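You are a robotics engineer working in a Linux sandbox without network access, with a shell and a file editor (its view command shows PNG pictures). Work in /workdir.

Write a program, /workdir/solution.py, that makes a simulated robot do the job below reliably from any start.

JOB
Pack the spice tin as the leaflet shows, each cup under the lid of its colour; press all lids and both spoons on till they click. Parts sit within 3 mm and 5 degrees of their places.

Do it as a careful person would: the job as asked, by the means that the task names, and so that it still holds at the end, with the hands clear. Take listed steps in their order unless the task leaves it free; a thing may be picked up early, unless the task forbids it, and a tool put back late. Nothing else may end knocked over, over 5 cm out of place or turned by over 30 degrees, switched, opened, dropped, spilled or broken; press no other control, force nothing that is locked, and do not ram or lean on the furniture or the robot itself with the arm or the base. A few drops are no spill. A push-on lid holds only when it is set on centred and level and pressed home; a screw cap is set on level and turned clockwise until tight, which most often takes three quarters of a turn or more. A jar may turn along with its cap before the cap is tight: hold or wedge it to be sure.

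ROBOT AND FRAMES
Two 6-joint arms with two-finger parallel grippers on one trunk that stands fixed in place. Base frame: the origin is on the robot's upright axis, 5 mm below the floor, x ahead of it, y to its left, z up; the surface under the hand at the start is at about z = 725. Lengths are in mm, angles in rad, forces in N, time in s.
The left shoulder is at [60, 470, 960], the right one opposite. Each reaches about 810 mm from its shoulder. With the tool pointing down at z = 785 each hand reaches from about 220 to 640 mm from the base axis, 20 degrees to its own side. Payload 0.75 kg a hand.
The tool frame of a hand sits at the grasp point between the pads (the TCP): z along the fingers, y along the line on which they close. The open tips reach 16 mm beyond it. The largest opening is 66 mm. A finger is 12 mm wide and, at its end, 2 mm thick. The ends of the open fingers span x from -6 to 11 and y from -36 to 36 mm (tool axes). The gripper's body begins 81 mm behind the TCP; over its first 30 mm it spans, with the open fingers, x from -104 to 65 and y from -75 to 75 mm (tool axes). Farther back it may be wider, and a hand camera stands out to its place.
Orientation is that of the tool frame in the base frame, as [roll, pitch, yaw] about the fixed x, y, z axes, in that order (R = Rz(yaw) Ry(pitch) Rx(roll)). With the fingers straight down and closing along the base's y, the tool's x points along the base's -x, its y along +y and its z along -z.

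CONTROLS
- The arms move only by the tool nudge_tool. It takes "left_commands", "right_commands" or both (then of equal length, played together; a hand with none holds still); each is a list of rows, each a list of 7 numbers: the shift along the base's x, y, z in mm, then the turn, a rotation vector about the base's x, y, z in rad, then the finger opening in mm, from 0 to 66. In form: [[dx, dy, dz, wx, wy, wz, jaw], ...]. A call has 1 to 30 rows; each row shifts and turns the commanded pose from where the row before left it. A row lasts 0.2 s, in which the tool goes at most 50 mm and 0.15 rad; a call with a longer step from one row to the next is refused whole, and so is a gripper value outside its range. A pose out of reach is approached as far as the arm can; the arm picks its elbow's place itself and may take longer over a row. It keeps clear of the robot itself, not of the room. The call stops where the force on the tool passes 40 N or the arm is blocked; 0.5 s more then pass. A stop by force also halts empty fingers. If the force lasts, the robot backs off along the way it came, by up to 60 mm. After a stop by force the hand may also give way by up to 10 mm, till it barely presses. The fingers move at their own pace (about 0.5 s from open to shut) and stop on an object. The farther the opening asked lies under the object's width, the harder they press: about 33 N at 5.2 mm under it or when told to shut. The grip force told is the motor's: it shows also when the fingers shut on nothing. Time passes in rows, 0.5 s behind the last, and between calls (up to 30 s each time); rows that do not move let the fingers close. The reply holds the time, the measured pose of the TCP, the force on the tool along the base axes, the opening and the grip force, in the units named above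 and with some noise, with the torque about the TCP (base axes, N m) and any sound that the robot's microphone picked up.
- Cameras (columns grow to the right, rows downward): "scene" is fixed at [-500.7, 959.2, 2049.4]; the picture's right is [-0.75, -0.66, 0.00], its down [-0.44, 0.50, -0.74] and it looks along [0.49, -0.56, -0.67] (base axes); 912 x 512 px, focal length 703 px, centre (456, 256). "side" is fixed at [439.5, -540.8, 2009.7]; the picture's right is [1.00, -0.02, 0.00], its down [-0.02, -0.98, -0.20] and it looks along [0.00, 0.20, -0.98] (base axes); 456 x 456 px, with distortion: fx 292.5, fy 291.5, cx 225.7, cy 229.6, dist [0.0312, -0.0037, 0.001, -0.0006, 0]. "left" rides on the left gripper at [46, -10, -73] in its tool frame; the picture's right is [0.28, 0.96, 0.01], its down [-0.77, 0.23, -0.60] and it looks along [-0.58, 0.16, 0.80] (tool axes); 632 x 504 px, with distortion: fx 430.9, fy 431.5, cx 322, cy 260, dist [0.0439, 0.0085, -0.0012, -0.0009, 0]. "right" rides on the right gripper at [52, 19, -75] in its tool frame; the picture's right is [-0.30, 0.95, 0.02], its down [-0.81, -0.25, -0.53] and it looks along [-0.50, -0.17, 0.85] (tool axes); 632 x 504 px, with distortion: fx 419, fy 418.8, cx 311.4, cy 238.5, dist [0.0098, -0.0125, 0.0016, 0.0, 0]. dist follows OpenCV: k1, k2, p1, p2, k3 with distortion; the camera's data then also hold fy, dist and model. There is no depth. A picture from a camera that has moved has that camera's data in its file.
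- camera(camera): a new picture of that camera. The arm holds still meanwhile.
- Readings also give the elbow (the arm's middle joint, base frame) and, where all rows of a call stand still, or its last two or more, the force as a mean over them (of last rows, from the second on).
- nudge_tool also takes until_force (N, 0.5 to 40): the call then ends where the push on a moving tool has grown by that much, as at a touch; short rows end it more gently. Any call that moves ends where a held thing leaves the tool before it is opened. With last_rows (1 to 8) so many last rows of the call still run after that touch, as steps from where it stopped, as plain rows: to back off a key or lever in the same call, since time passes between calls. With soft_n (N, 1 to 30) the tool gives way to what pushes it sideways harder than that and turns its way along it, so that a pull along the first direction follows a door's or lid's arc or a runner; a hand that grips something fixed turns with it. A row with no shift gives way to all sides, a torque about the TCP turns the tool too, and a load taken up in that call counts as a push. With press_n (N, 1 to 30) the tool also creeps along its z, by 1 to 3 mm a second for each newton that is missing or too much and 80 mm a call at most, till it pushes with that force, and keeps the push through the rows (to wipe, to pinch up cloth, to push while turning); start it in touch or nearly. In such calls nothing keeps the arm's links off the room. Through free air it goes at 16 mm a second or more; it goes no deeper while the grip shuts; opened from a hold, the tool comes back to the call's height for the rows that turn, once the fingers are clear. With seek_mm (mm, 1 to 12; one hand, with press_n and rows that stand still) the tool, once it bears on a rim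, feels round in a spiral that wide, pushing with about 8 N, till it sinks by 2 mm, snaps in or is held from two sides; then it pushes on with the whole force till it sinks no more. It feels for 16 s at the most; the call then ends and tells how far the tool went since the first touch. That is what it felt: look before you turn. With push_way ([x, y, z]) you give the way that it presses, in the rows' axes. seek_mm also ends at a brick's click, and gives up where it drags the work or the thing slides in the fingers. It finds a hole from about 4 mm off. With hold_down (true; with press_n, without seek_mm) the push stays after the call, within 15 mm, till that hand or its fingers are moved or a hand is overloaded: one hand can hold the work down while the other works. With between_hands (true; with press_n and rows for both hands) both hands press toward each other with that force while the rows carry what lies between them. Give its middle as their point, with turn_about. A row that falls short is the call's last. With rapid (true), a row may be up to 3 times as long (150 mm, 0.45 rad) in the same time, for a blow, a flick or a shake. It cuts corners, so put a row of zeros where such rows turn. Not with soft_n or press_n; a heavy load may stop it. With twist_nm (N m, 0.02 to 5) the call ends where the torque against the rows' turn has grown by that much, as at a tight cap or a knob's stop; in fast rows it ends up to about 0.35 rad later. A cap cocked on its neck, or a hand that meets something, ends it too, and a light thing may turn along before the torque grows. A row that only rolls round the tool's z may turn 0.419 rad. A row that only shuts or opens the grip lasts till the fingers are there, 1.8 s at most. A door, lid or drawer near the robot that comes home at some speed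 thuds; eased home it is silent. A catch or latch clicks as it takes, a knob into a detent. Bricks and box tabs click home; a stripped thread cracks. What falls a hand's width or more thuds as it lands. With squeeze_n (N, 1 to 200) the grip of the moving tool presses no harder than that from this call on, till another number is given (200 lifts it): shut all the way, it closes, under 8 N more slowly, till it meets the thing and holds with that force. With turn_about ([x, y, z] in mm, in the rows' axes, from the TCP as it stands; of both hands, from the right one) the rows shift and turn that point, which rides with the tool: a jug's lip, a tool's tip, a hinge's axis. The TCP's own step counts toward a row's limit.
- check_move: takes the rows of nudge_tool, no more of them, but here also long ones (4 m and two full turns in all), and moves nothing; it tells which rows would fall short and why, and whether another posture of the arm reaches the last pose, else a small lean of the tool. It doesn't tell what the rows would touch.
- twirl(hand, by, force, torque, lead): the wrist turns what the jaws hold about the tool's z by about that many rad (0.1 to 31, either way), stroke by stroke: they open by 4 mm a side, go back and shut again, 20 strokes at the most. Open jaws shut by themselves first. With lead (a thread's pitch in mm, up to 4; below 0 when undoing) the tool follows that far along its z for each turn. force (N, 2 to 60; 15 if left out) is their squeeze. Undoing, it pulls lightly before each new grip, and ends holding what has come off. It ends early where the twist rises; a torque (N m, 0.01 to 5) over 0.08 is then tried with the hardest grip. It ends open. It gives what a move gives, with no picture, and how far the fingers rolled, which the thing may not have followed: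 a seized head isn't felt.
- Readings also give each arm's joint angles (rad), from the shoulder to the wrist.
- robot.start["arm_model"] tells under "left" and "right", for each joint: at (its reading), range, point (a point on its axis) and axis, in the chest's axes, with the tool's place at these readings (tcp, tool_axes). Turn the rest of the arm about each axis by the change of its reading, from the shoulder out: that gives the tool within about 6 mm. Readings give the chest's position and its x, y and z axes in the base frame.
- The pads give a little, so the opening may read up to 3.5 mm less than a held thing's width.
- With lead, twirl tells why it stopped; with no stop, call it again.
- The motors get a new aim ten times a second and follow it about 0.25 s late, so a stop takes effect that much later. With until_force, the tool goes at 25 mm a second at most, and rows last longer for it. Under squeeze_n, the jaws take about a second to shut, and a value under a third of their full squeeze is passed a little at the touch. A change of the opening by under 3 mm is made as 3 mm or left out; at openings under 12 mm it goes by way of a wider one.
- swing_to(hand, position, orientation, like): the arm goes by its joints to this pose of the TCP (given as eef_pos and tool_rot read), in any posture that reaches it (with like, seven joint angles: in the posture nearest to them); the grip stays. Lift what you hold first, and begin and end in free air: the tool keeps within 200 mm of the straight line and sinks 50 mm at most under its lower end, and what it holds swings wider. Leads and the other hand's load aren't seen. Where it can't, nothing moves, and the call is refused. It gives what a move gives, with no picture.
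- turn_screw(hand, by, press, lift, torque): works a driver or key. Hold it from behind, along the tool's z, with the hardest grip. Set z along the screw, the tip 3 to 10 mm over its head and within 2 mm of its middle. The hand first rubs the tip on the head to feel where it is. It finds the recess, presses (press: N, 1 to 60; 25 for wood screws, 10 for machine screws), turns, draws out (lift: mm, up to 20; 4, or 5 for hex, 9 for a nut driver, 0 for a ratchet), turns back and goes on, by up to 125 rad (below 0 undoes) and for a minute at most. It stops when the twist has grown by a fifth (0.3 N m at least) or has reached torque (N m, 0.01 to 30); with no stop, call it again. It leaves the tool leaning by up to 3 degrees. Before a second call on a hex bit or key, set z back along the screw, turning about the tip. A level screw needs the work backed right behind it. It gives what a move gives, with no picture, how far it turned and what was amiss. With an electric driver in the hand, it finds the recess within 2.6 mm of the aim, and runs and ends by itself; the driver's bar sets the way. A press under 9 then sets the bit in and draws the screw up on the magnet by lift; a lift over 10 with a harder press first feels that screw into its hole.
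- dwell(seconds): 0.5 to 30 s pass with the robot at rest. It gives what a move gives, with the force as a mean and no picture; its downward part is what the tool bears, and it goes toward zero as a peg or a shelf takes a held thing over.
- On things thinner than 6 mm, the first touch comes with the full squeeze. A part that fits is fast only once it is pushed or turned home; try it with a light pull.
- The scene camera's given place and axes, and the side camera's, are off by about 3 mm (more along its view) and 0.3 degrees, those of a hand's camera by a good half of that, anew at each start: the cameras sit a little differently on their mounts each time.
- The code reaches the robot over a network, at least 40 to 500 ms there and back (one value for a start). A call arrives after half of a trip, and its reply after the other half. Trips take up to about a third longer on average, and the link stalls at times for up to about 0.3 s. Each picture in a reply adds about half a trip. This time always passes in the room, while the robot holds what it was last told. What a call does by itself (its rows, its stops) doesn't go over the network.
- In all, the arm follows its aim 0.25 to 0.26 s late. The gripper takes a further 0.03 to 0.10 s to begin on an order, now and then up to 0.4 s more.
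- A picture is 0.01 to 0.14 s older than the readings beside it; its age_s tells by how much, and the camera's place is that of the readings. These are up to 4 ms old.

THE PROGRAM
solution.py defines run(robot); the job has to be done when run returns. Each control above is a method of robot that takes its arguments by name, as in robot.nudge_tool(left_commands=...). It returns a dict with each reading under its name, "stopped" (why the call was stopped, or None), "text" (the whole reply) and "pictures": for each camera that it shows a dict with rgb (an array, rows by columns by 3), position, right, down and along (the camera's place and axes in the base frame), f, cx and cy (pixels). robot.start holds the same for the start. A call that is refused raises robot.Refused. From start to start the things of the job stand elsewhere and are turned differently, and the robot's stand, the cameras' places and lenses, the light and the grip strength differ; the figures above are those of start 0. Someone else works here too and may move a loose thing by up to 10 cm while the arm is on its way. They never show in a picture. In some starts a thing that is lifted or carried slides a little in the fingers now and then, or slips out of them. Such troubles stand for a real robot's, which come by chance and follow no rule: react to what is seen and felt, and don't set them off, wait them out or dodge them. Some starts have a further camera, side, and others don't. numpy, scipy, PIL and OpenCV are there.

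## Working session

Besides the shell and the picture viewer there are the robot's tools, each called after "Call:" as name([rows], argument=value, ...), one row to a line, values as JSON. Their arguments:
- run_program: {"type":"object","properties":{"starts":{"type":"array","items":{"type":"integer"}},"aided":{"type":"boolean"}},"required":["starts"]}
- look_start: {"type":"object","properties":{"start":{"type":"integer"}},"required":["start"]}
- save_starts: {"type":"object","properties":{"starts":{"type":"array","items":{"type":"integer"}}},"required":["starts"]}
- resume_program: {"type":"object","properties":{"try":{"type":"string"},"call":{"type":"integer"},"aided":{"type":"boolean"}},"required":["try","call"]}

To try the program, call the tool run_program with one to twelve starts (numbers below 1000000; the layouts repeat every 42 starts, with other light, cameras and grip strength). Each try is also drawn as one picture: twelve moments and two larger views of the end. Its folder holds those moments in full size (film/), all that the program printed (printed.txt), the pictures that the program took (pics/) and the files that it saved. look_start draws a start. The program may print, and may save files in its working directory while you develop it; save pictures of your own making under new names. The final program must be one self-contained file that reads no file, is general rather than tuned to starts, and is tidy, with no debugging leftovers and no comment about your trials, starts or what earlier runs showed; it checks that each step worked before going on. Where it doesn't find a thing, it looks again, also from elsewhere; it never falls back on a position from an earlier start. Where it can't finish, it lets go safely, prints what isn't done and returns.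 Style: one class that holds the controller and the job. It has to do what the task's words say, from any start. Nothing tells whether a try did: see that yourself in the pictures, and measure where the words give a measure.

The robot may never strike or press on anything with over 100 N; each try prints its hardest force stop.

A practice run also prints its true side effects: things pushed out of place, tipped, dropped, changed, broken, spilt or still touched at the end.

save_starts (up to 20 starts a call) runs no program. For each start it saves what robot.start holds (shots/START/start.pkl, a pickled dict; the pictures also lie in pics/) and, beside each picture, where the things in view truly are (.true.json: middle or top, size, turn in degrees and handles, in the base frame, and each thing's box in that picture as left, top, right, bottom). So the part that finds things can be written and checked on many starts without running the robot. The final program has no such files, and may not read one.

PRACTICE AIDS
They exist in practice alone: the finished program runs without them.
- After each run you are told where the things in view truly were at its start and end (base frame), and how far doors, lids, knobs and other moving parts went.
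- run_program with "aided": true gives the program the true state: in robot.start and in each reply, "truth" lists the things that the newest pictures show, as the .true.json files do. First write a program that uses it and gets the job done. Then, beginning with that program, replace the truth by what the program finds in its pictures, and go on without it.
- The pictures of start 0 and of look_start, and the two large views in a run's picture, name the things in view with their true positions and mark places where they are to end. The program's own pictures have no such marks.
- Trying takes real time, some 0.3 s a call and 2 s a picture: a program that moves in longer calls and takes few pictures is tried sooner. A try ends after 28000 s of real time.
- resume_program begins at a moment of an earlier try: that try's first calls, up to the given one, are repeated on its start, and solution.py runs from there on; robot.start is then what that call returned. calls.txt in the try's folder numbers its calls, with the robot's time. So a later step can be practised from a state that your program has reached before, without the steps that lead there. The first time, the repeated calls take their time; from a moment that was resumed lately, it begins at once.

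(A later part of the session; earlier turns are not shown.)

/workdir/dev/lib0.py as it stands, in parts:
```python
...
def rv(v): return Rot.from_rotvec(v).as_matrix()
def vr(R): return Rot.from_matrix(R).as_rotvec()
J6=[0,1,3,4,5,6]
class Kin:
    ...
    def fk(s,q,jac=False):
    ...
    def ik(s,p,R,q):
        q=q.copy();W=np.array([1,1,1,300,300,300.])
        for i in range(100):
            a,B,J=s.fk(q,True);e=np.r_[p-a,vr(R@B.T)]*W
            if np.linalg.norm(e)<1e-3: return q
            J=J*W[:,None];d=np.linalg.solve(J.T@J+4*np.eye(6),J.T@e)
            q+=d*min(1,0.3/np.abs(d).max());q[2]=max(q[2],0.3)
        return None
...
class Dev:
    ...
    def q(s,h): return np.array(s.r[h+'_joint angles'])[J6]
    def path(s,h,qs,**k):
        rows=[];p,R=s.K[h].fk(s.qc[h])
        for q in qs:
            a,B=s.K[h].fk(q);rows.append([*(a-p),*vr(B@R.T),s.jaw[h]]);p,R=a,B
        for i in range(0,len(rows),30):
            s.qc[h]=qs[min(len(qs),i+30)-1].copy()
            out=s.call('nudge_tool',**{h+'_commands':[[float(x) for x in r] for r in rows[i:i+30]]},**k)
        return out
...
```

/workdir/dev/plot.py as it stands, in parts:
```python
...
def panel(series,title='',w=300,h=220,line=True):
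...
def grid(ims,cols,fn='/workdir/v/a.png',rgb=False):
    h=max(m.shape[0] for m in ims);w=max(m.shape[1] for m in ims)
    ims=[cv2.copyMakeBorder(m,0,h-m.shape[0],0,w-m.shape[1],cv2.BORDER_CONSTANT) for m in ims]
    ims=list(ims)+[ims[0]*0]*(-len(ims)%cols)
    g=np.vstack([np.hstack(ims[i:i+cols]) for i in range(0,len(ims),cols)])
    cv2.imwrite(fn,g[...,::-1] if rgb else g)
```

```bash
cd /workdir && cat > dev/ba0.py <<'E'
import sys;sys.path.insert(0,'/workdir/dev')
from lib0 import *
import scipy.sparse as sp
from scipy.sparse.csgraph import connected_components
np.set_printoptions(precision=2,suppress=True,linewidth=200)
run=sys.argv[1]
L=pickle.load(open(f'runs/{run}/log.pkl','rb'))
V=[];last=L[0][2]
for n,k,r,qc in L[1:]:
    if n=='camera':
        h=k['camera'];p=r['pictures'][h]
        V.append(dict(h=h,p=p,r=last,C=p['position'].copy(),R=Rot.from_matrix(np.c_[p['right'],p['down'],p['along']]).as_matrix(),qc=qc[h],truth=r['truth']))
    else: last=r
mask={}
for h in ('left','right'):
    g=np.array([cv2.cvtColor(v['p']['rgb'],cv2.COLOR_RGB2GRAY) for v in V if v['h']==h])
    m=(np.percentile(g,92,axis=0)>125).astype(np.uint8);mask[h]=cv2.erode(m,np.ones((9,9)))
sift=cv2.SIFT_create(900,contrastThreshold=0.015,enable_precise_upscale=True)
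off=0
for v in V:
    p=v['p'];kp,de=sift.detectAndCompute(cv2.cvtColor(p['rgb'],cv2.COLOR_RGB2GRAY),mask[v['h']])
    ok=[i for i,k in enumerate(kp) if k.size<10]
    uv=np.array([kp[i].pt for i in ok])+0.5;v['de']=np.sqrt(de[ok]/de[ok].sum(1,keepdims=True))
    Km=np.array([[p['f'],0,p['cx']],[0,p['fy'],p['cy']],[0,0,1]])
    v['x']=cv2.undistortPoints(uv[:,None],Km,p['dist'])[:,0];v['off']=off;off+=len(uv)
    a=v['R']@[0,-0.2,1];v['c']=v['C']+a*(730-v['C'][2])/a[2]
E=[]
cs=np.array([np.r_[v['c'],0.7*v['C']] for v in V])
for i,v in enumerate(V):
    for j in np.argsort(np.linalg.norm(cs-cs[i],axis=1))[1:25]:
        w=V[j];S=v['de']@w['de'].T;o=np.argpartition(-S,1,axis=1)[:,:2];ar=np.arange(len(S))
        d=np.sqrt(np.maximum(2-2*S[ar[:,None],o],0));ok=(d[:,0]<0.75*d[:,1])&(S.argmax(0)[o[:,0]]==ar)
        a,b=ar[ok],o[ok,0]
        if len(a)<15: continue
        _,m=cv2.findEssentialMat(v['x'][a],w['x'][b],np.eye(3),cv2.RANSAC,0.99,1.0/400)
        m=m[:,0]>0
        if m.sum()>=12: E.append(np.c_[a[m]+v['off'],b[m]+w['off']])
E=np.vstack(E);nc,lab=connected_components(sp.coo_matrix((np.ones(len(E)),E.T),shape=(off,off)),directed=False)
ci=np.concatenate([[i]*len(v['x']) for i,v in enumerate(V)]);x=np.vstack([v['x'] for v in V])
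ok=np.bincount(lab)[lab]>=3;ci,x=ci[ok],x[ok];pi=np.unique(lab[ok],return_inverse=True)[1];N=pi.max()+1;M=len(V)
print(N,len(x))
C0=np.array([v['C'] for v in V]);R0=np.array([v['R'] for v in V]);C=C0.copy();R=R0.copy()
d=np.einsum('nij,nj->ni',R[ci],np.c_[x,np.ones(len(x))]);d/=np.linalg.norm(d,axis=1)[:,None]
t=np.clip((740-C[ci,2])/np.minimum(d[:,2],-0.05),0,700);X=np.zeros((N,3));np.add.at(X,pi,C[ci]+d*t[:,None]);X/=np.bincount(pi)[:,None]
def sk(v):
    S=np.zeros(v.shape+(3,));S[:,0,1]=-v[:,2];S[:,0,2]=v[:,1];S[:,1,2]=-v[:,0];return S-S.transpose(0,2,1)
for it,sc in enumerate([50]*4+[20]*3+[8]*4+[3]*5+[1]*8+[0.5]*10):
    D=X[pi]-C[ci];Rt=R[ci].transpose(0,2,1);y=np.einsum('nij,nj->ni',Rt,D);z=np.maximum(y[:,2],20)
    e=400*(x-y[:,:2]/z[:,None]);en=np.linalg.norm(e,axis=1);w=1/(1+(en/sc)**2)**(0.5 if sc>1 else 1)/max(0.3,sc/3)*(y[:,2]>20)
    P=np.zeros((len(x),2,3));P[:,0,0]=P[:,1,1]=1/z;P[:,:,2]=-y[:,:2]/z[:,None]**2;P=400*w[:,None,None]*P@Rt
    Jc=np.concatenate([-P,P@sk(D)],2);rows=np.arange(2*len(x)).reshape(-1,2,1)
    A=sp.csr_matrix((Jc.ravel(),(np.broadcast_to(rows,Jc.shape).ravel(),np.broadcast_to(ci[:,None,None]*6+np.arange(6),Jc.shape).ravel())),shape=(2*len(x),6*M))
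    B=sp.csr_matrix((P.ravel(),(np.broadcast_to(rows,P.shape).ravel(),np.broadcast_to(pi[:,None,None]*3+np.arange(3),P.shape).ravel())),shape=(2*len(x),3*N))
    H=np.zeros((N,3,3));np.add.at(H,pi,P.transpose(0,2,1)@P);Hi=sp.bsr_matrix((np.linalg.inv(H+1e-3*np.eye(3)),np.arange(N),np.arange(N+1)))
    r=(e*w[:,None]).ravel();W=A.T@B;pr=np.tile([1/10**2]*3+[1/0.06**2]*3,M)
    e0=np.c_[C0-C,Rot.from_matrix(R0@R.transpose(0,2,1)).as_rotvec()].ravel()
    AA=(A.T@A).toarray()
    dc=np.linalg.solve(AA-(W@Hi@W.T).toarray()+np.diag(pr),A.T@r-W@(Hi@(B.T@r))+pr*e0)
    dx=(Hi@(B.T@r-W.T@dc)).reshape(-1,3);X+=dx*np.minimum(1,80/(1e-9+np.linalg.norm(dx,axis=1)))[:,None];dc=dc.reshape(-1,6);C+=dc[:,:3];R=Rot.from_rotvec(dc[:,3:]).as_matrix()@R
print(np.median(en),(en<1).mean())
cnt=np.bincount(ci[en<1],minlength=M);print(np.percentile(cnt,[0,10,50,90]))
for i,v in enumerate(V):
    v['Ct']=C[i];v['Rt']=R[i];v['n']=cnt[i];v['H']=AA[6*i:6*i+6,6*i:6*i+6];del v['de']
pickle.dump((L[0][2],V,X),open(f'v/ba_{run}.pkl','wb'))
E
time (for s in 0 5 12; do python3 dev/ba0.py 006_start$s; done)
```

```text
6449 42629
0.2338580822647449 0.7584508198644115
[  5.   71.  172.5 294.3]
6585 43105
0.2845337692951967 0.724927502609906
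[ 22.   89.8 163.5 269.8]
7577 55268
0.263675244395793 0.7562604038503293
[  0.  115.9 239.  332.3]
real	3m10.046s
user	5m39.845s
sys	0m1.906s
```

```bash
cd /workdir && cat > dev/fit0.py <<'E'
import sys;sys.path.insert(0,'/workdir/dev')
from lib0 import *;from plot import *
from scipy.optimize import least_squares
np.set_printoptions(precision=2,suppress=True,linewidth=200)
ims=[]
for run in ('0','5','12'):
  S,V,X=pickle.load(open(f'v/ba_006_start{run}.pkl','rb'))
  for h in ('right','left'):
    K=Kin(S,h);W=[v for v in V if v['h']==h]
    qp=K.q0;mts=[];mrs=[];sg=np.zeros(6)
    for v in W:
        r=v['r'];v['q']=np.array(r[h+'_joint angles'])[J6];dq=v['q']-qp;sg=np.clip(sg+dq/0.005,-1,1);v['sg']=sg;qp=v['q']
        p=np.array(r[h+'_eef_pos']);R=Rot.from_euler('xyz',r[h+'_tool_rot']).as_matrix()
        mts.append(R.T@(v['C']-p));mrs.append(R.T@v['R'])
    mt=np.median(mts,0);mr=Rot.from_matrix(mrs).mean().as_matrix()
    print(run,h,'mount',mt,np.std(mts,0),1e3*np.std([vr(m@mr.T) for m in mrs],0))
    for v in W:
        R=v['R']@mr.T;q=K.ik(v['C']-R@mt,R,v['q']);v['dq']=q-v['q'];v['q']=q
    print('  q from picture - q',1e3*np.std([v['dq'] for v in W],0))
    W=[v for v in W if v['n']>80]
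    for v in W:
        p,R,J=K.fk(v['q'],True);q=v['q']
        v['g']=np.array([np.sin(q[1]+0.196),np.sin(q[1]+q[2]),-J[2,2]/200-1.5*np.sin(q[1]+q[2]),-J[2,3]/200,-J[2,4]/200])
    def res(x,full=False):
        out=[]
        for v in W:
            g=v['g'];q=v['q']+x[7:13]*1e-3+1e-3*np.array([0,x[19]*g[0]+x[20]*g[1]+x[21]*g[2],x[22]*g[1]+x[23]*g[2],x[24]*g[3],x[25]*g[4],0])+1e-3*x[26:32]*v['sg']+1e-3*x[32:38]*(v['q']-K.q0)
            q[3]+=1e-3*x[38]*np.tanh(g[3]*20);q[4]+=1e-3*x[39]*np.tanh(g[4]*20)
            p,R=K.fk(q);C=p+R@(mt+x[13:16]);R=R@rv(x[16:19]*1e-3)@mr
            G=rv(x[3:6]*1e-3);c0=np.array([450,0,800]);C=(1+x[6]*1e-3)*G@(C-c0)+c0+x[:3];R=G@R
            e=vr(v['Rt']@R.T);tip=(v['Ct']-v['Rt']@mr.T@mt)-(C-R@mr.T@mt)
            out.append(np.r_[tip,e*300])
        out=np.array(out)
        return out if full else np.r_[out.ravel(),x/np.r_[[50]*13,2,2,2,3,3,3,[100]*21]]
    for name,idx in (('off',list(range(19))),('+sag',list(range(26))),('+back',list(range(32))),('+gain',list(range(38))),('+gb',list(range(40)))):
        def f(y): x=np.zeros(40);x[idx]=y;return x
        s=least_squares(lambda y:res(f(y)),np.zeros(len(idx)),max_nfev=4);x=f(s.x);e=res(x,True)
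        print('  ',name,e.std(0),'off',x[7:13],'sag',x[19:26],'bl',x[26:32])
    print('      glob',x[:7],'mount',x[13:19],'gain',x[32:38],x[38:])
    E=np.array([np.linalg.solve(K.fk(v['q'],True)[2],r/[1,1,1,300,300,300]) for v,r in zip(W,e)])*1e3
    for j in range(6): ims.append(panel([([v['q'][j] for v in W],E[:,j])],f'{run}{h} j{j}',line=False))
grid(ims,6)
E
time python3 dev/fit0.py
```

```text
0 right mount [ 51.72  19.39 -74.45] [0.16 0.17 0.15] [0.78 0.79 0.75]
  q from picture - q [0.7  0.69 0.94 1.23 0.83 1.11]
   off [3.47 4.31 3.33 2.6  2.18 2.61] off [ 2.04 -1.53 -1.5   1.99 -1.3  -0.04] sag [0. 0. 0. 0. 0. 0. 0.] bl [0. 0. 0. 0. 0. 0.]
   +sag [3.48 4.36 3.32 2.59 2.15 2.61] off [ 2.01 -1.32 -1.31  1.96 -1.18 -0.04] sag [-0.7  -1.13 -0.35 -1.13 -0.29 -0.05 -0.21] bl [0. 0. 0. 0. 0. 0.]
   +back [3.47 4.33 3.3  2.59 2.14 2.61] off [ 2.01 -1.31 -1.3   1.95 -1.18 -0.04] sag [-0.7  -1.12 -0.35 -1.13 -0.29 -0.05 -0.2 ] bl [-0.2  -0.16 -0.1  -0.05  0.12 -0.02]
   +gain [3.42 4.26 3.27 2.61 2.08 2.56] off [ 1.96 -1.26 -1.24  1.92 -1.12 -0.03] sag [-0.67 -1.08 -0.33 -1.07 -0.27 -0.05 -0.19] bl [-0.19 -0.17 -0.08 -0.05  0.1  -0.02]
   +gb [3.43 4.27 3.27 2.64 2.07 2.51] off [ 1.96 -1.24 -1.22  1.91 -1.11 -0.03] sag [-0.66 -1.06 -0.32 -1.06 -0.26 -0.05 -0.18] bl [-0.19 -0.17 -0.08 -0.05  0.09 -0.01]
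      glob [-1.27  3.92  0.49  1.21 -0.37 -0.17 -1.25] mount [-0.27  2.85 -0.4  -1.14 -0.78 -0.18] gain [-1.08 -0.03 -0.73  0.08  0.81 -0.07] [-0.5 -0.6]
0 left mount [ 46.45 -10.55 -72.38] [0.17 0.17 0.17] [0.75 1.06 0.8 ]
  q from picture - q [0.64 0.98 1.14 0.85 1.2  1.1 ]
   off [3.74 6.16 5.44 2.7  2.34 1.04] off [ 0.35 -0.75 -0.9   2.47 -0.66  1.99] sag [0. 0. 0. 0. 0. 0. 0.] bl [0. 0. 0. 0. 0. 0.]
   +sag [3.73 6.18 5.44 2.66 2.34 1.04] off [ 0.35 -0.63 -0.79  2.46 -0.59  1.98] sag [-0.39 -0.53 -0.23 -0.68 -0.24 -0.02 -0.13] bl [0. 0. 0. 0. 0. 0.]
   +back [3.69 6.04 5.43 2.66 2.32 1.13] off [ 0.35 -0.63 -0.79  2.44 -0.59  1.96] sag [-0.39 -0.53 -0.23 -0.67 -0.24 -0.02 -0.13] bl [-0.64 -0.03 -0.38  0.09  0.    0.18]
   +gain [3.67 6.02 5.42 2.66 2.31 1.09] off [ 0.36 -0.62 -0.78  2.43 -0.58  1.95] sag [-0.39 -0.52 -0.23 -0.67 -0.23 -0.01 -0.12] bl [-0.63 -0.04 -0.37  0.09 -0.    0.19]
   +gb [3.67 6.03 5.42 2.64 2.34 1.07] off [ 0.36 -0.61 -0.77  2.43 -0.58  1.95] sag [-0.39 -0.52 -0.22 -0.66 -0.23 -0.01 -0.12] bl [-0.63 -0.04 -0.37  0.08 -0.    0.19]
      glob [-0.8  -4.01  0.39 -0.87  0.3   1.58 -1.37] mount [-0.82 -2.77 -0.08  1.04 -0.19 -1.81] gain [-0.23 -0.12 -0.21  0.02  0.26 -0.57] [-0.11 -0.33]
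5 right mount [ 49.46  10.45 -70.91] [0.23 0.2  0.18] [0.91 0.85 0.76]
  q from picture - q [0.67 0.88 1.34 1.12 1.04 1.23]
   off [ 8.27 17.24  8.81  3.01  3.19  2.14] off [-2.62  0.03 -0.47  0.29  0.08  2.46] sag [0. 0. 0. 0. 0. 0. 0.] bl [0. 0. 0. 0. 0. 0.]
   +sag [ 8.27 17.24  8.77  3.    3.2   2.14] off [-2.61  0.05 -0.46  0.29  0.08  2.45] sag [-0.25  0.26 -0.39 -0.05 -0.11 -0.14  0.26] bl [0. 0. 0. 0. 0. 0.]
   +back [ 8.27 16.79  8.77  3.    3.22  2.24] off [-2.38  0.03 -0.46  0.29  0.03  2.25] sag [-0.24  0.22 -0.35 -0.09 -0.1  -0.12  0.23] bl [-2.27 -0.6  -1.3   0.4   0.18 -0.19]
   +gain [ 8.19 16.72  8.8   2.96  3.13  2.44] off [-2.24  0.07 -0.39  0.24  0.06  2.08] sag [-0.22  0.24 -0.32 -0.05 -0.08 -0.11  0.23] bl [-2.19 -0.6  -1.2   0.36  0.16 -0.13]
   +gb [ 8.17 16.7   8.8   3.01  3.03  2.44] off [-2.22  0.06 -0.41  0.23  0.03  2.07] sag [-0.22  0.23 -0.33 -0.07 -0.09 -0.11  0.22] bl [-2.17 -0.59 -1.19  0.34  0.16 -0.12]
      glob [ 1.42  0.43 -0.58 -0.06 -0.31 -1.73 -2.47] mount [-2.98  0.44  0.2   0.64 -0.41  2.01] gain [-0.26 -0.38 -1.47  0.13  0.08 -1.7 ] [-0.56  0.56]
5 left mount [ 51.86 -14.18 -69.55] [0.17 0.2  0.2 ] [0.74 0.88 0.71]
  q from picture - q [0.83 0.92 1.11 1.09 1.18 1.19]
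   off [ 8.34 17.01  6.95  7.95  2.73  3.77] off [ 2.4   0.59  2.21 -0.79  2.52 -1.36] sag [0. 0. 0. 0. 0. 0. 0.] bl [0. 0. 0. 0. 0. 0.]
   +sag [ 8.32 16.97  6.9   7.85  2.71  3.77] off [ 2.35  0.42  1.96 -0.75  2.32 -1.32] sag [-0.11  0.49 -0.04  1.77  0.11 -0.06  0.31] bl [0. 0. 0. 0. 0. 0.]
   +back [ 8.25 16.88  6.84  7.88  2.67  3.71] off [ 2.31  0.42  1.89 -0.71  2.24 -1.28] sag [-0.1   0.48 -0.04  1.71  0.12 -0.05  0.31] bl [-1.19 -0.58 -0.28  0.41  0.32  0.02]
   +gain [ 8.24 16.85  6.85  7.83  2.62  3.57] off [ 2.26  0.37  1.79 -0.68  2.13 -1.23] sag [-0.1   0.44 -0.05  1.63  0.1  -0.05  0.29] bl [-1.13 -0.56 -0.28  0.4   0.32 -0.  ]
   +gb [ 8.25 16.85  6.85  7.78  2.59  3.56] off [ 2.25  0.35  1.76 -0.67  2.1  -1.23] sag [-0.11  0.42 -0.06  1.6   0.08 -0.05  0.27] bl [-1.13 -0.55 -0.3   0.39  0.33  0.  ]
      glob [-2.62 -2.25  1.85  0.9   0.21 -0.14 -0.93] mount [-1.22 -1.62 -0.93  0.51  0.82  1.33] gain [-0.68 -0.08 -0.01  0.1  -1.38  0.67] [-0.24  0.88]
12 right mount [ 51.87  11.38 -68.85] [0.18 0.17 0.19] [0.7  0.91 0.7 ]
  q from picture - q [0.67 0.92 1.44 0.74 1.16 0.87]
   off [10.26 10.78  8.7   2.46  3.49  4.03] off [ 3.91 -0.07 -0.23  0.23  0.06 -1.77] sag [0. 0. 0. 0. 0. 0. 0.] bl [0. 0. 0. 0. 0. 0.]
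   +sag [10.26 10.78  8.67  2.45  3.49  4.03] off [ 3.91 -0.05 -0.21  0.23  0.07 -1.77] sag [-0.22 -0.   -0.19 -0.12 -0.1  -0.05  0.05] bl [0. 0. 0. 0. 0. 0.]
   +back [10.31 10.61  8.6   2.46  3.47  3.98] off [ 3.88 -0.04 -0.21  0.24  0.07 -1.75] sag [-0.21  0.01 -0.19 -0.12 -0.1  -0.05  0.05] bl [-0.61 -0.53 -0.35  0.05 -0.01 -0.12]
   +gain [10.33 10.51  8.61  2.48  3.59  3.93] off [ 3.66 -0.03 -0.2   0.25  0.06 -1.62] sag [-0.2   0.01 -0.18 -0.11 -0.1  -0.05  0.04] bl [-0.57 -0.51 -0.33  0.05 -0.01 -0.12]
   +gb [10.32 10.51  8.61  2.5   3.57  3.93] off [ 3.66 -0.03 -0.2   0.24  0.06 -1.62] sag [-0.2   0.01 -0.18 -0.11 -0.1  -0.04  0.04] bl [-0.56 -0.51 -0.33  0.05 -0.01 -0.12]
      glob [-0.91  2.31 -0.15  0.66  0.37  2.33 -1.15] mount [-1.11  2.5   0.2  -1.5  -0.07 -1.77] gain [-1.57 -0.25 -0.34  0.06  0.04  1.59] [-0.24  0.08]
12 left mount [ 52.65 -17.8  -74.23] [0.17 0.16 0.16] [0.79 0.72 0.63]
  q from picture - q [0.6  0.89 1.29 0.87 0.89 0.89]
   off [ 9.01 16.21  8.72  3.85  2.09  4.46] off [ 3.65 -0.98 -0.62  0.44 -0.41 -1.84] sag [0. 0. 0. 0. 0. 0. 0.] bl [0. 0. 0. 0. 0. 0.]
   +sag [ 8.99 16.24  8.75  3.83  2.09  4.46] off [ 3.63 -0.91 -0.56  0.44 -0.37 -1.83] sag [-0.53 -0.75 -0.29 -0.43 -0.19  0.01 -0.09] bl [0. 0. 0. 0. 0. 0.]
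   +back [ 8.93 16.04  8.63  3.88  2.08  4.42] off [ 3.55 -0.89 -0.54  0.43 -0.36 -1.79] sag [-0.52 -0.73 -0.28 -0.42 -0.19  0.01 -0.09] bl [-1.23  0.4  -0.49  0.    0.27 -0.13]
   +gain [ 8.92 15.97  8.62  3.87  2.07  4.41] off [ 3.52 -0.87 -0.53  0.43 -0.36 -1.77] sag [-0.51 -0.72 -0.27 -0.41 -0.18  0.01 -0.09] bl [-1.21  0.4  -0.48  0.    0.27 -0.13]
   +gb [ 8.92 15.97  8.62  3.87  2.07  4.41] off [ 3.52 -0.87 -0.53  0.43 -0.35 -1.77] sag [-0.51 -0.72 -0.27 -0.41 -0.18  0.01 -0.09] bl [-1.21  0.4  -0.48  0.    0.26 -0.13]
      glob [-0.96 -2.68  0.94 -0.04 -0.47 -2.02 -1.39] mount [ 0.22 -2.61 -1.05  0.96 -0.26  1.9 ] gain [-0.76 -0.37 -0.23 -0.01  0.29  0.45] [ 0.   -0.26]
real	0m44.959s
user	0m53.315s
sys	0m0.400s
```

View /workdir/v/a.png

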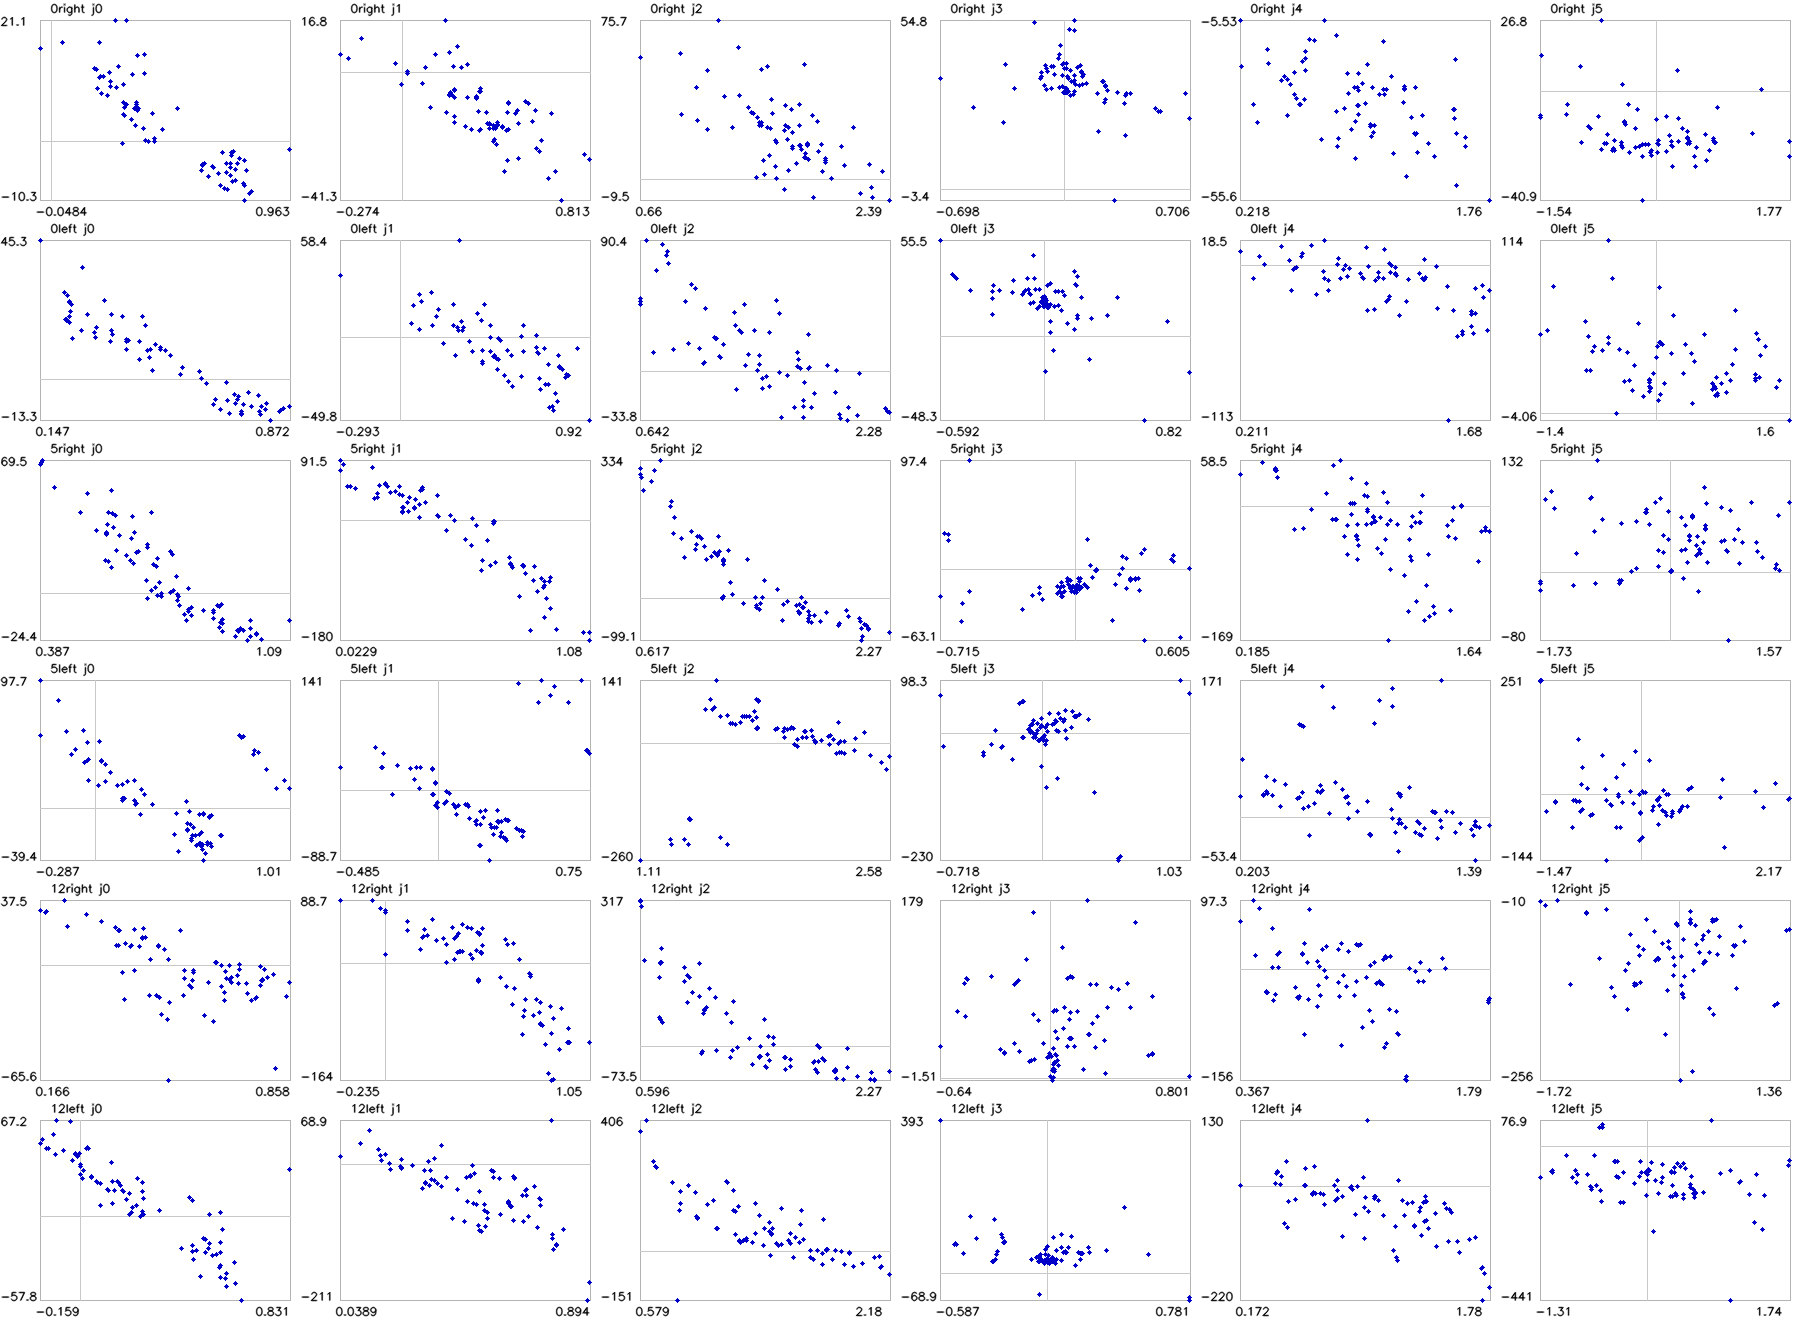

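```bash
cd /workdir && python3 - <<'E'
s=open('dev/fit0.py').read()
s=s.replace("s=least_squares(lambda y:res(f(y)),np.zeros(len(idx)),max_nfev=4);x=f(s.x);e=res(x,True)","""y=np.zeros(len(idx))
        for it in range(3):
            r0=res(f(y));Jm=np.array([(res(f(y+0.01*u))-r0)/0.01 for u in np.eye(len(idx))]).T;w=np.ones(len(r0))
            for k in range(8):
                dy=-np.linalg.lstsq(Jm*w[:,None],r0*w,rcond=None)[0];rr=np.linalg.norm((r0+Jm@dy)[:-40].reshape(-1,6),axis=1);w[:-40]=np.repeat(1/(1+(rr/3/np.median(rr))**4),6)
            y+=dy
        x=f(y);e=res(x,True);good=w[:-40:6]>0.5""").replace("e.std(0),'off'","e[good].std(0),(~good).sum(),'off'").replace("E[:,j])],f","np.where(good,E[:,j],np.nan))],f").replace("    print('  q from","    #print('  q from")
open('dev/fit0.py','w').write(s)
E
time python3 dev/fit0.py
```

```text
0 right mount [ 51.72  19.39 -74.45] [0.16 0.17 0.15] [0.78 0.79 0.75]
   off [0.5  0.48 0.54 0.51 0.38 0.91] 2 off [  0.19  18.92  -5.95  24.5  -34.4  -20.93] sag [0. 0. 0. 0. 0. 0. 0.] bl [0. 0. 0. 0. 0. 0.]
   +sag [0.45 0.47 0.41 0.53 0.38 0.89] 2 off [  0.09  22.17 -14.64  24.79 -32.95 -21.23] sag [-4.07  3.55 -4.6   4.23 12.15  5.36 -8.51] bl [0. 0. 0. 0. 0. 0.]
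   +back [0.46 0.5  0.41 0.52 0.4  0.83] 2 off [  0.19  23.08 -15.35  24.97 -33.08 -21.23] sag [-4.99  3.73 -4.68  4.32 11.97  5.83 -7.61] bl [-0.43  0.1  -0.01  0.05  0.23 -0.3 ]
   +gain [0.29 0.42 0.38 0.31 0.39 0.32] 4 off [ -2.26  29.22  15.88  24.76 -44.03 -21.76] sag [-11.78  -3.86  -7.69  -7.25  13.58   3.7  -16.  ] bl [0.11 0.13 0.02 0.09 0.12 0.02]
   +gb [0.29 0.41 0.38 0.31 0.39 0.33] 4 off [ -2.26  29.46  16.36  24.78 -43.98 -21.76] sag [-12.73  -3.6   -7.7   -7.79  13.73   3.87 -17.12] bl [0.11 0.13 0.02 0.08 0.12 0.01]
      glob [ -6.54   1.19  16.78  18.34  -0.93  -5.78 -33.81] mount [ 1.51 -0.45 -3.54  1.31  1.5   0.04] gain [-11.38 -14.2  -22.94  -0.8  -11.84  -0.31] [-0.05  0.29]
0 left mount [ 46.45 -10.55 -72.38] [0.17 0.17 0.17] [0.75 1.06 0.8 ]
   off [0.18 0.2  0.22 0.14 0.22 0.23] 3 off [  3.45  -9.74   0.6   15.28 -14.98  39.2 ] sag [0. 0. 0. 0. 0. 0. 0.] bl [0. 0. 0. 0. 0. 0.]
   +sag [0.19 0.2  0.23 0.13 0.2  0.22] 3 off [  3.41  -9.31  -2.2   15.1  -15.09  39.12] sag [-0.16 -0.11 -1.11  2.86  2.01  0.81 -0.11] bl [0. 0. 0. 0. 0. 0.]
   +back [0.19 0.2  0.22 0.13 0.21 0.21] 3 off [  3.38  -9.    -2.13  15.03 -15.28  39.02] sag [-0.14 -0.21 -1.34  2.86  2.18  1.04 -0.29] bl [-0.07 -0.18 -0.23  0.1  -0.06  0.09]
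   +gain [0.16 0.19 0.22 0.11 0.19 0.15] 3 off [  3.51  -5.32   3.62  15.27 -17.34  38.99] sag [-4.49 -1.87 -1.62 -1.14  2.05  1.91 -1.03] bl [ 0.01 -0.12 -0.14  0.03 -0.06  0.02]
   +gb [0.17 0.19 0.22 0.11 0.19 0.15] 3 off [  3.52  -5.35   3.65  15.24 -17.33  39.03] sag [-4.4  -1.86 -1.59 -1.14  2.01  0.69 -1.01] bl [ 0.02 -0.12 -0.14  0.08 -0.06  0.01]
      glob [ -6.4    5.07   6.67   0.71  14.88  -2.49 -58.27] mount [-1.42  0.52 -1.32  2.13 -0.3  -0.16] gain [-2.57 -1.42 -4.98  1.28 -1.97  0.42] [0.27 0.01]
5 right mount [ 49.46  10.45 -70.91] [0.23 0.2  0.18] [0.91 0.85 0.76]
   off [0.2  0.2  0.24 0.28 0.23 0.23] 10 off [  5.59   6.92  -0.54 -13.    22.73  56.66] sag [0. 0. 0. 0. 0. 0. 0.] bl [0. 0. 0. 0. 0. 0.]
   +sag [0.2  0.18 0.2  0.22 0.2  0.19] 12 off [  5.73   1.51   3.92 -13.22  23.85  56.99] sag [-0.17  5.79  1.96 -5.42  0.21  1.32 -3.33] bl [0. 0. 0. 0. 0. 0.]
   +back [0.19 0.18 0.2  0.22 0.2  0.19] 12 off [  5.75   2.4    2.86 -13.21  23.65  57.05] sag [-0.22  5.28  1.89 -4.49  0.28  1.14 -3.16] bl [-0.15 -0.04  0.08 -0.06  0.08  0.04]
   +gain [0.18 0.18 0.18 0.22 0.19 0.15] 12 off [  5.54   6.65  -3.9  -13.01  23.99  57.34] sag [-1.85  4.2   1.64 -0.43  0.08  0.88 -1.02] bl [-0.04 -0.1  -0.01 -0.04  0.01 -0.07]
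   +gb [0.17 0.18 0.18 0.22 0.19 0.15] 12 off [  5.55   6.95  -3.96 -13.01  24.01  57.35] sag [-2.16  4.2   1.62 -0.42  0.07  0.61 -0.58] bl [-0.04 -0.1  -0.02 -0.03  0.01 -0.06]
      glob [  -3.72  -19.72   29.01   19.46  -24.73   10.49 -169.25] mount [-1.01  0.61 -1.52  4.44 -0.1   0.11] gain [-1.95  2.71  2.29  0.23  1.32  0.31] [ 0.11 -0.14]
5 left mount [ 51.86 -14.18 -69.55] [0.17 0.2  0.2 ] [0.74 0.88 0.71]
   off [0.27 0.26 0.42 0.27 0.39 0.27] 11 off [  4.18  -2.02   6.96 -19.26  52.97   1.67] sag [0. 0. 0. 0. 0. 0. 0.] bl [0. 0. 0. 0. 0. 0.]
   +sag [0.28 0.26 0.42 0.26 0.34 0.26] 11 off [  4.22  -1.82   4.57 -19.68  52.96   1.94] sag [ 1.68 -1.68 -0.73  4.23  1.49  2.33 -2.03] bl [0. 0. 0. 0. 0. 0.]
   +back [0.27 0.26 0.4  0.26 0.34 0.26] 11 off [  4.23  -2.89   5.39 -19.46  52.99   1.86] sag [ 2.33 -0.86 -0.74  3.5   1.61  2.23 -1.51] bl [-0.1  -0.4  -0.22 -0.13  0.04 -0.11]
   +gain [0.18 0.24 0.29 0.24 0.28 0.24] 12 off [  3.48   4.39  21.28 -19.96  44.22   0.88] sag [-17.15 -11.12  -4.42  -1.44   3.4   -0.33  -5.88] bl [-0.09 -0.26 -0.05 -0.07  0.05 -0.08]
   +gb [0.18 0.24 0.29 0.24 0.28 0.24] 12 off [  3.47   4.05  21.58 -19.97  44.15   0.86] sag [-18.9  -11.11  -4.38  -1.59   3.44  -0.19  -6.62] bl [-0.08 -0.27 -0.09 -0.08  0.04 -0.07]
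      glob [  -9.11   32.26   34.9   -28.76  -32.53  -10.71 -122.26] mount [-1.25  1.01 -1.32  1.73 -0.73 -0.08] gain [ -1.73   5.24 -17.85  -0.26  -7.75   0.5 ] [-0.02  0.23]
12 right mount [ 51.87  11.38 -68.85] [0.18 0.17 0.19] [0.7  0.91 0.7 ]
   off [0.18 0.17 0.18 0.17 0.18 0.23] 2 off [ 38.01   7.51  -4.53 -57.56   9.53  27.56] sag [0. 0. 0. 0. 0. 0. 0.] bl [0. 0. 0. 0. 0. 0.]
   +sag [0.18 0.17 0.18 0.16 0.18 0.22] 2 off [ 38.03   7.58  -4.85 -57.56   9.49  27.59] sag [ 0.21 -0.2  -0.39  0.5   0.65  0.93  0.17] bl [0. 0. 0. 0. 0. 0.]
   +back [0.18 0.16 0.17 0.16 0.18 0.21] 2 off [ 38.08   7.9   -5.   -57.37   9.47  27.65] sag [-0.1   0.22 -0.49  0.19  0.63  0.71  0.29] bl [-0.22 -0.09 -0.13 -0.13  0.03 -0.06]
   +gain [0.18 0.16 0.17 0.16 0.18 0.15] 2 off [ 37.47   8.6   -3.02 -57.24   8.13  27.57] sag [-0.65  0.26 -0.21 -0.95 -0.04 -0.17 -0.64] bl [-0.09 -0.08 -0.13 -0.11  0.03 -0.07]
   +gb [0.19 0.16 0.17 0.15 0.18 0.15] 2 off [ 37.47   8.73  -3.03 -57.24   8.14  27.57] sag [-0.65  0.23 -0.21 -0.95 -0.05  0.32 -0.62] bl [-0.09 -0.07 -0.13 -0.12  0.03 -0.07]
      glob [  -5.24  -15.54   27.75   58.16   27.68   39.46 -107.06] mount [ 1.36  2.14 -1.64 -4.95 -2.84 -0.11] gain [-3.23 -2.61 -2.6  -0.5  -1.52 -0.12] [-0.16  0.01]
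12 left mount [ 52.65 -17.8  -74.23] [0.17 0.16 0.16] [0.79 0.72 0.63]
   off [0.18 0.17 0.29 0.19 0.28 0.18] 2 off [ 24.58  -2.6    3.13  18.81 -29.58 -37.49] sag [0. 0. 0. 0. 0. 0. 0.] bl [0. 0. 0. 0. 0. 0.]
   +sag [0.18 0.17 0.28 0.18 0.27 0.18] 2 off [ 24.55  -0.93  -1.33  18.67 -29.77 -37.54] sag [ 0.4  -2.21 -2.29  5.04  3.83  1.06 -0.3 ] bl [0. 0. 0. 0. 0. 0.]
   +back [0.18 0.17 0.28 0.18 0.26 0.16] 2 off [ 24.54  -1.12  -1.17  18.62 -29.63 -37.55] sag [ 0.46 -1.9  -2.28  4.68  4.06  0.53 -0.5 ] bl [-0.12 -0.05 -0.14 -0.22 -0.08 -0.09]
   +gain [0.17 0.17 0.27 0.18 0.26 0.13] 2 off [ 24.5   -2.31   7.36  18.75 -30.67 -37.64] sag [ 3.79 -1.01 -2.67 -3.38  3.75  0.    0.91] bl [-0.08 -0.08 -0.15 -0.21 -0.16 -0.1 ]
   +gb [0.17 0.17 0.27 0.17 0.26 0.14] 2 off [ 24.49  -2.     7.4   18.75 -30.61 -37.67] sag [ 2.94 -1.04 -2.65 -3.48  3.71  1.78  0.3 ] bl [-0.08 -0.07 -0.15 -0.23 -0.15 -0.09]
      glob [ -11.66   53.57   33.22  -10.08    7.18  -36.35 -157.43] mount [-1.83  0.29 -0.87  3.31  0.86  0.17] gain [-1.12 -5.63 -4.22 -0.07 -0.41  0.02] [-0.29  0.22]
real	0m34.606s
user	0m43.367s
sys	0m0.300s
```

View /workdir/v/a.png

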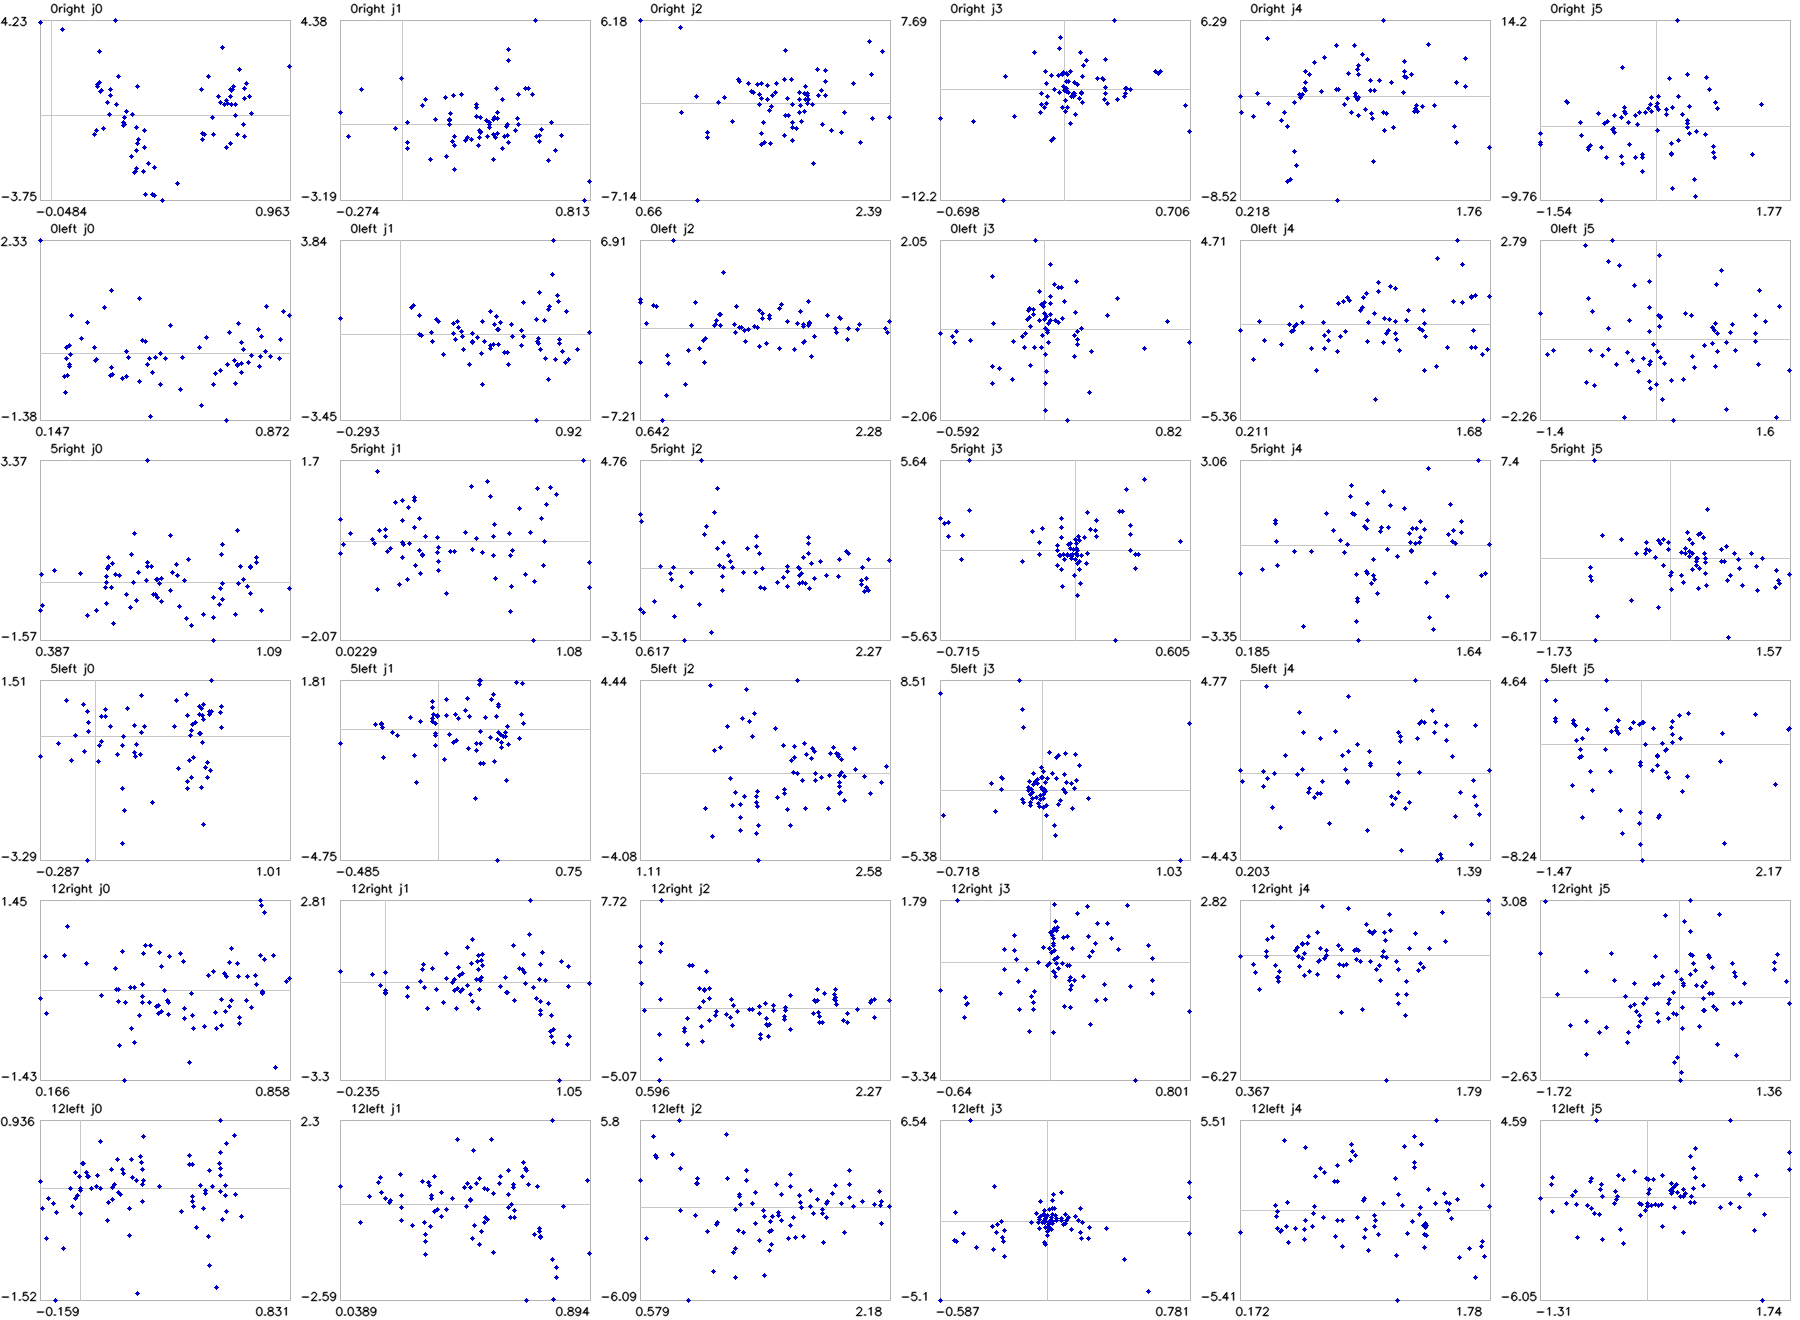

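```bash
cd /workdir && cat > v/t.py <<'E'
import sys;sys.path.insert(0,'/workdir/dev')
from lib0 import *;from plot import *
np.set_printoptions(precision=1,suppress=True,linewidth=200,floatmode='fixed')
ims=[]
for run in ('0','5','12'):
  L=pickle.load(open(f'runs/006_start{run}/log.pkl','rb'))
  for h in ('right','left'):
    K=Kin(L[0][2],h);D=[];qp=K.q0;E0=K.R0.T@np.diag([-1.,1,-1])
    for i,(n,k,r,qc) in enumerate(L[1:]):
        if h+'_commands' not in k: continue
        q=np.array(r[h+'_joint angles'])[J6];pc,Rc=K.fk(qc[h]);Rc=Rc@E0;c=K.ik(pc,Rc,qc[h])
        rows=np.array(k[h+'_commands'])
        if len(rows)<=2: continue
        J=K.fk(c,True)[2];v=np.linalg.solve(J,rows[-2,:6])
        D.append((q-c,np.linalg.inv(J)[:,:3],v,-J[2],c))
    A=[];b=[]
    for e,Ji,v,lev,c in D:
        for j in range(6):
            a=np.zeros(3+6*4);a[:3]=Ji[j]*1e3;a[3+4*j:7+4*j]=[1,np.tanh(v[j]/0.01),lev[j]/500,np.tanh(v[j]/0.01)*lev[j]/500];A.append(a);b.append(e[j]*1e3)
    A=np.array(A);b=np.array(b);x=np.linalg.solve(A.T@A+0.01*np.eye(27),A.T@b);r=(b-A@x).reshape(-1,6)
    print(run,h,'p0',x[:3],'res',r.std(0));print(x[3:].reshape(6,4).T)
    e=(b-A[:,:3]@x[:3]).reshape(-1,6)
    if run!='12':
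      for j in range(6): ims.append(panel([([d[2][j] for d in D],e[:,j])],f'{run}{h} j{j} err vs v',line=False))
    if run=='0':
      for j in range(6): ims.append(panel([(range(len(r)),r[:,j])],f'{run}{h} j{j} res vs t',line=False))
grid(ims,6)
E
python3 v/t.py
```

```text
0 right p0 [ 4.6 -3.5  1.5] res [ 4.0  9.4  9.9 10.8  9.0 11.1]
[[  7.2 -19.6   8.3   3.3   2.6   9.4]
 [ -3.8  -1.4  -3.4  -2.4  -4.0  -1.7]
 [  0.0  31.7   3.1 -14.5  14.4   0.6]
 [  0.0 -17.8  -7.6  -3.5 -15.0   0.4]]
0 left p0 [-0.2  0.3  6.3] res [ 4.1  9.3 12.6  8.5  8.7  9.0]
[[  2.1   7.2 -14.7   2.0   4.2   0.9]
 [ -3.6   8.9  -4.1  -5.2  -7.4  -0.4]
 [  0.0  15.4  25.8 -92.0 -29.3   0.3]
 [  0.0 -25.6  -8.4  26.9  16.0  -0.1]]
5 right p0 [ 5.6 -2.6 10.2] res [ 2.8  7.4 11.7  6.2 10.2  5.5]
[[  7.2  -8.7  31.9   4.9   6.8   7.1]
 [ -4.2  -4.3   0.5  -3.9  -6.0  -3.2]
 [  0.0  29.0 -52.2  11.3  25.5  -0.2]
 [  0.0 -15.5 -19.4   8.4   9.4   0.2]]
5 left p0 [-3.4  2.6  4.3] res [ 5.2  7.6  7.9  7.6  6.0 10.1]
[[  2.7   7.0   1.7   2.3   1.4   0.7]
 [ -3.3   5.9  -9.1  -3.2  -4.9  -5.2]
 [  0.0  21.9  -1.3  36.2  27.6  -0.9]
 [  0.0 -27.0   1.4  18.2  20.7   0.0]]
12 right p0 [ 3.1 -3.4  9.0] res [ 3.3  8.4 11.3  6.0 10.0  7.9]
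[[  8.8 -16.9   1.7   7.4   4.8   4.8]
 [ -3.0  -0.5 -16.5  -1.7  -5.4  -3.0]
 [  0.0  35.0   8.0  13.3  -3.2  -0.2]
 [  0.0 -18.8  13.7  18.0   7.9  -0.1]]
12 left p0 [ 2.8 -0.3  6.6] res [ 3.0 10.8 12.2  6.8  8.3  8.0]
[[ -1.3  12.4 -16.6   2.6  -4.7  -2.3]
 [ -2.6  19.0 -16.4  -1.6  -5.7   0.0]
 [  0.0  16.4  38.5 -70.0  -9.2   0.3]
 [  0.0 -38.6  12.1 -47.1  10.2  -0.3]]
```

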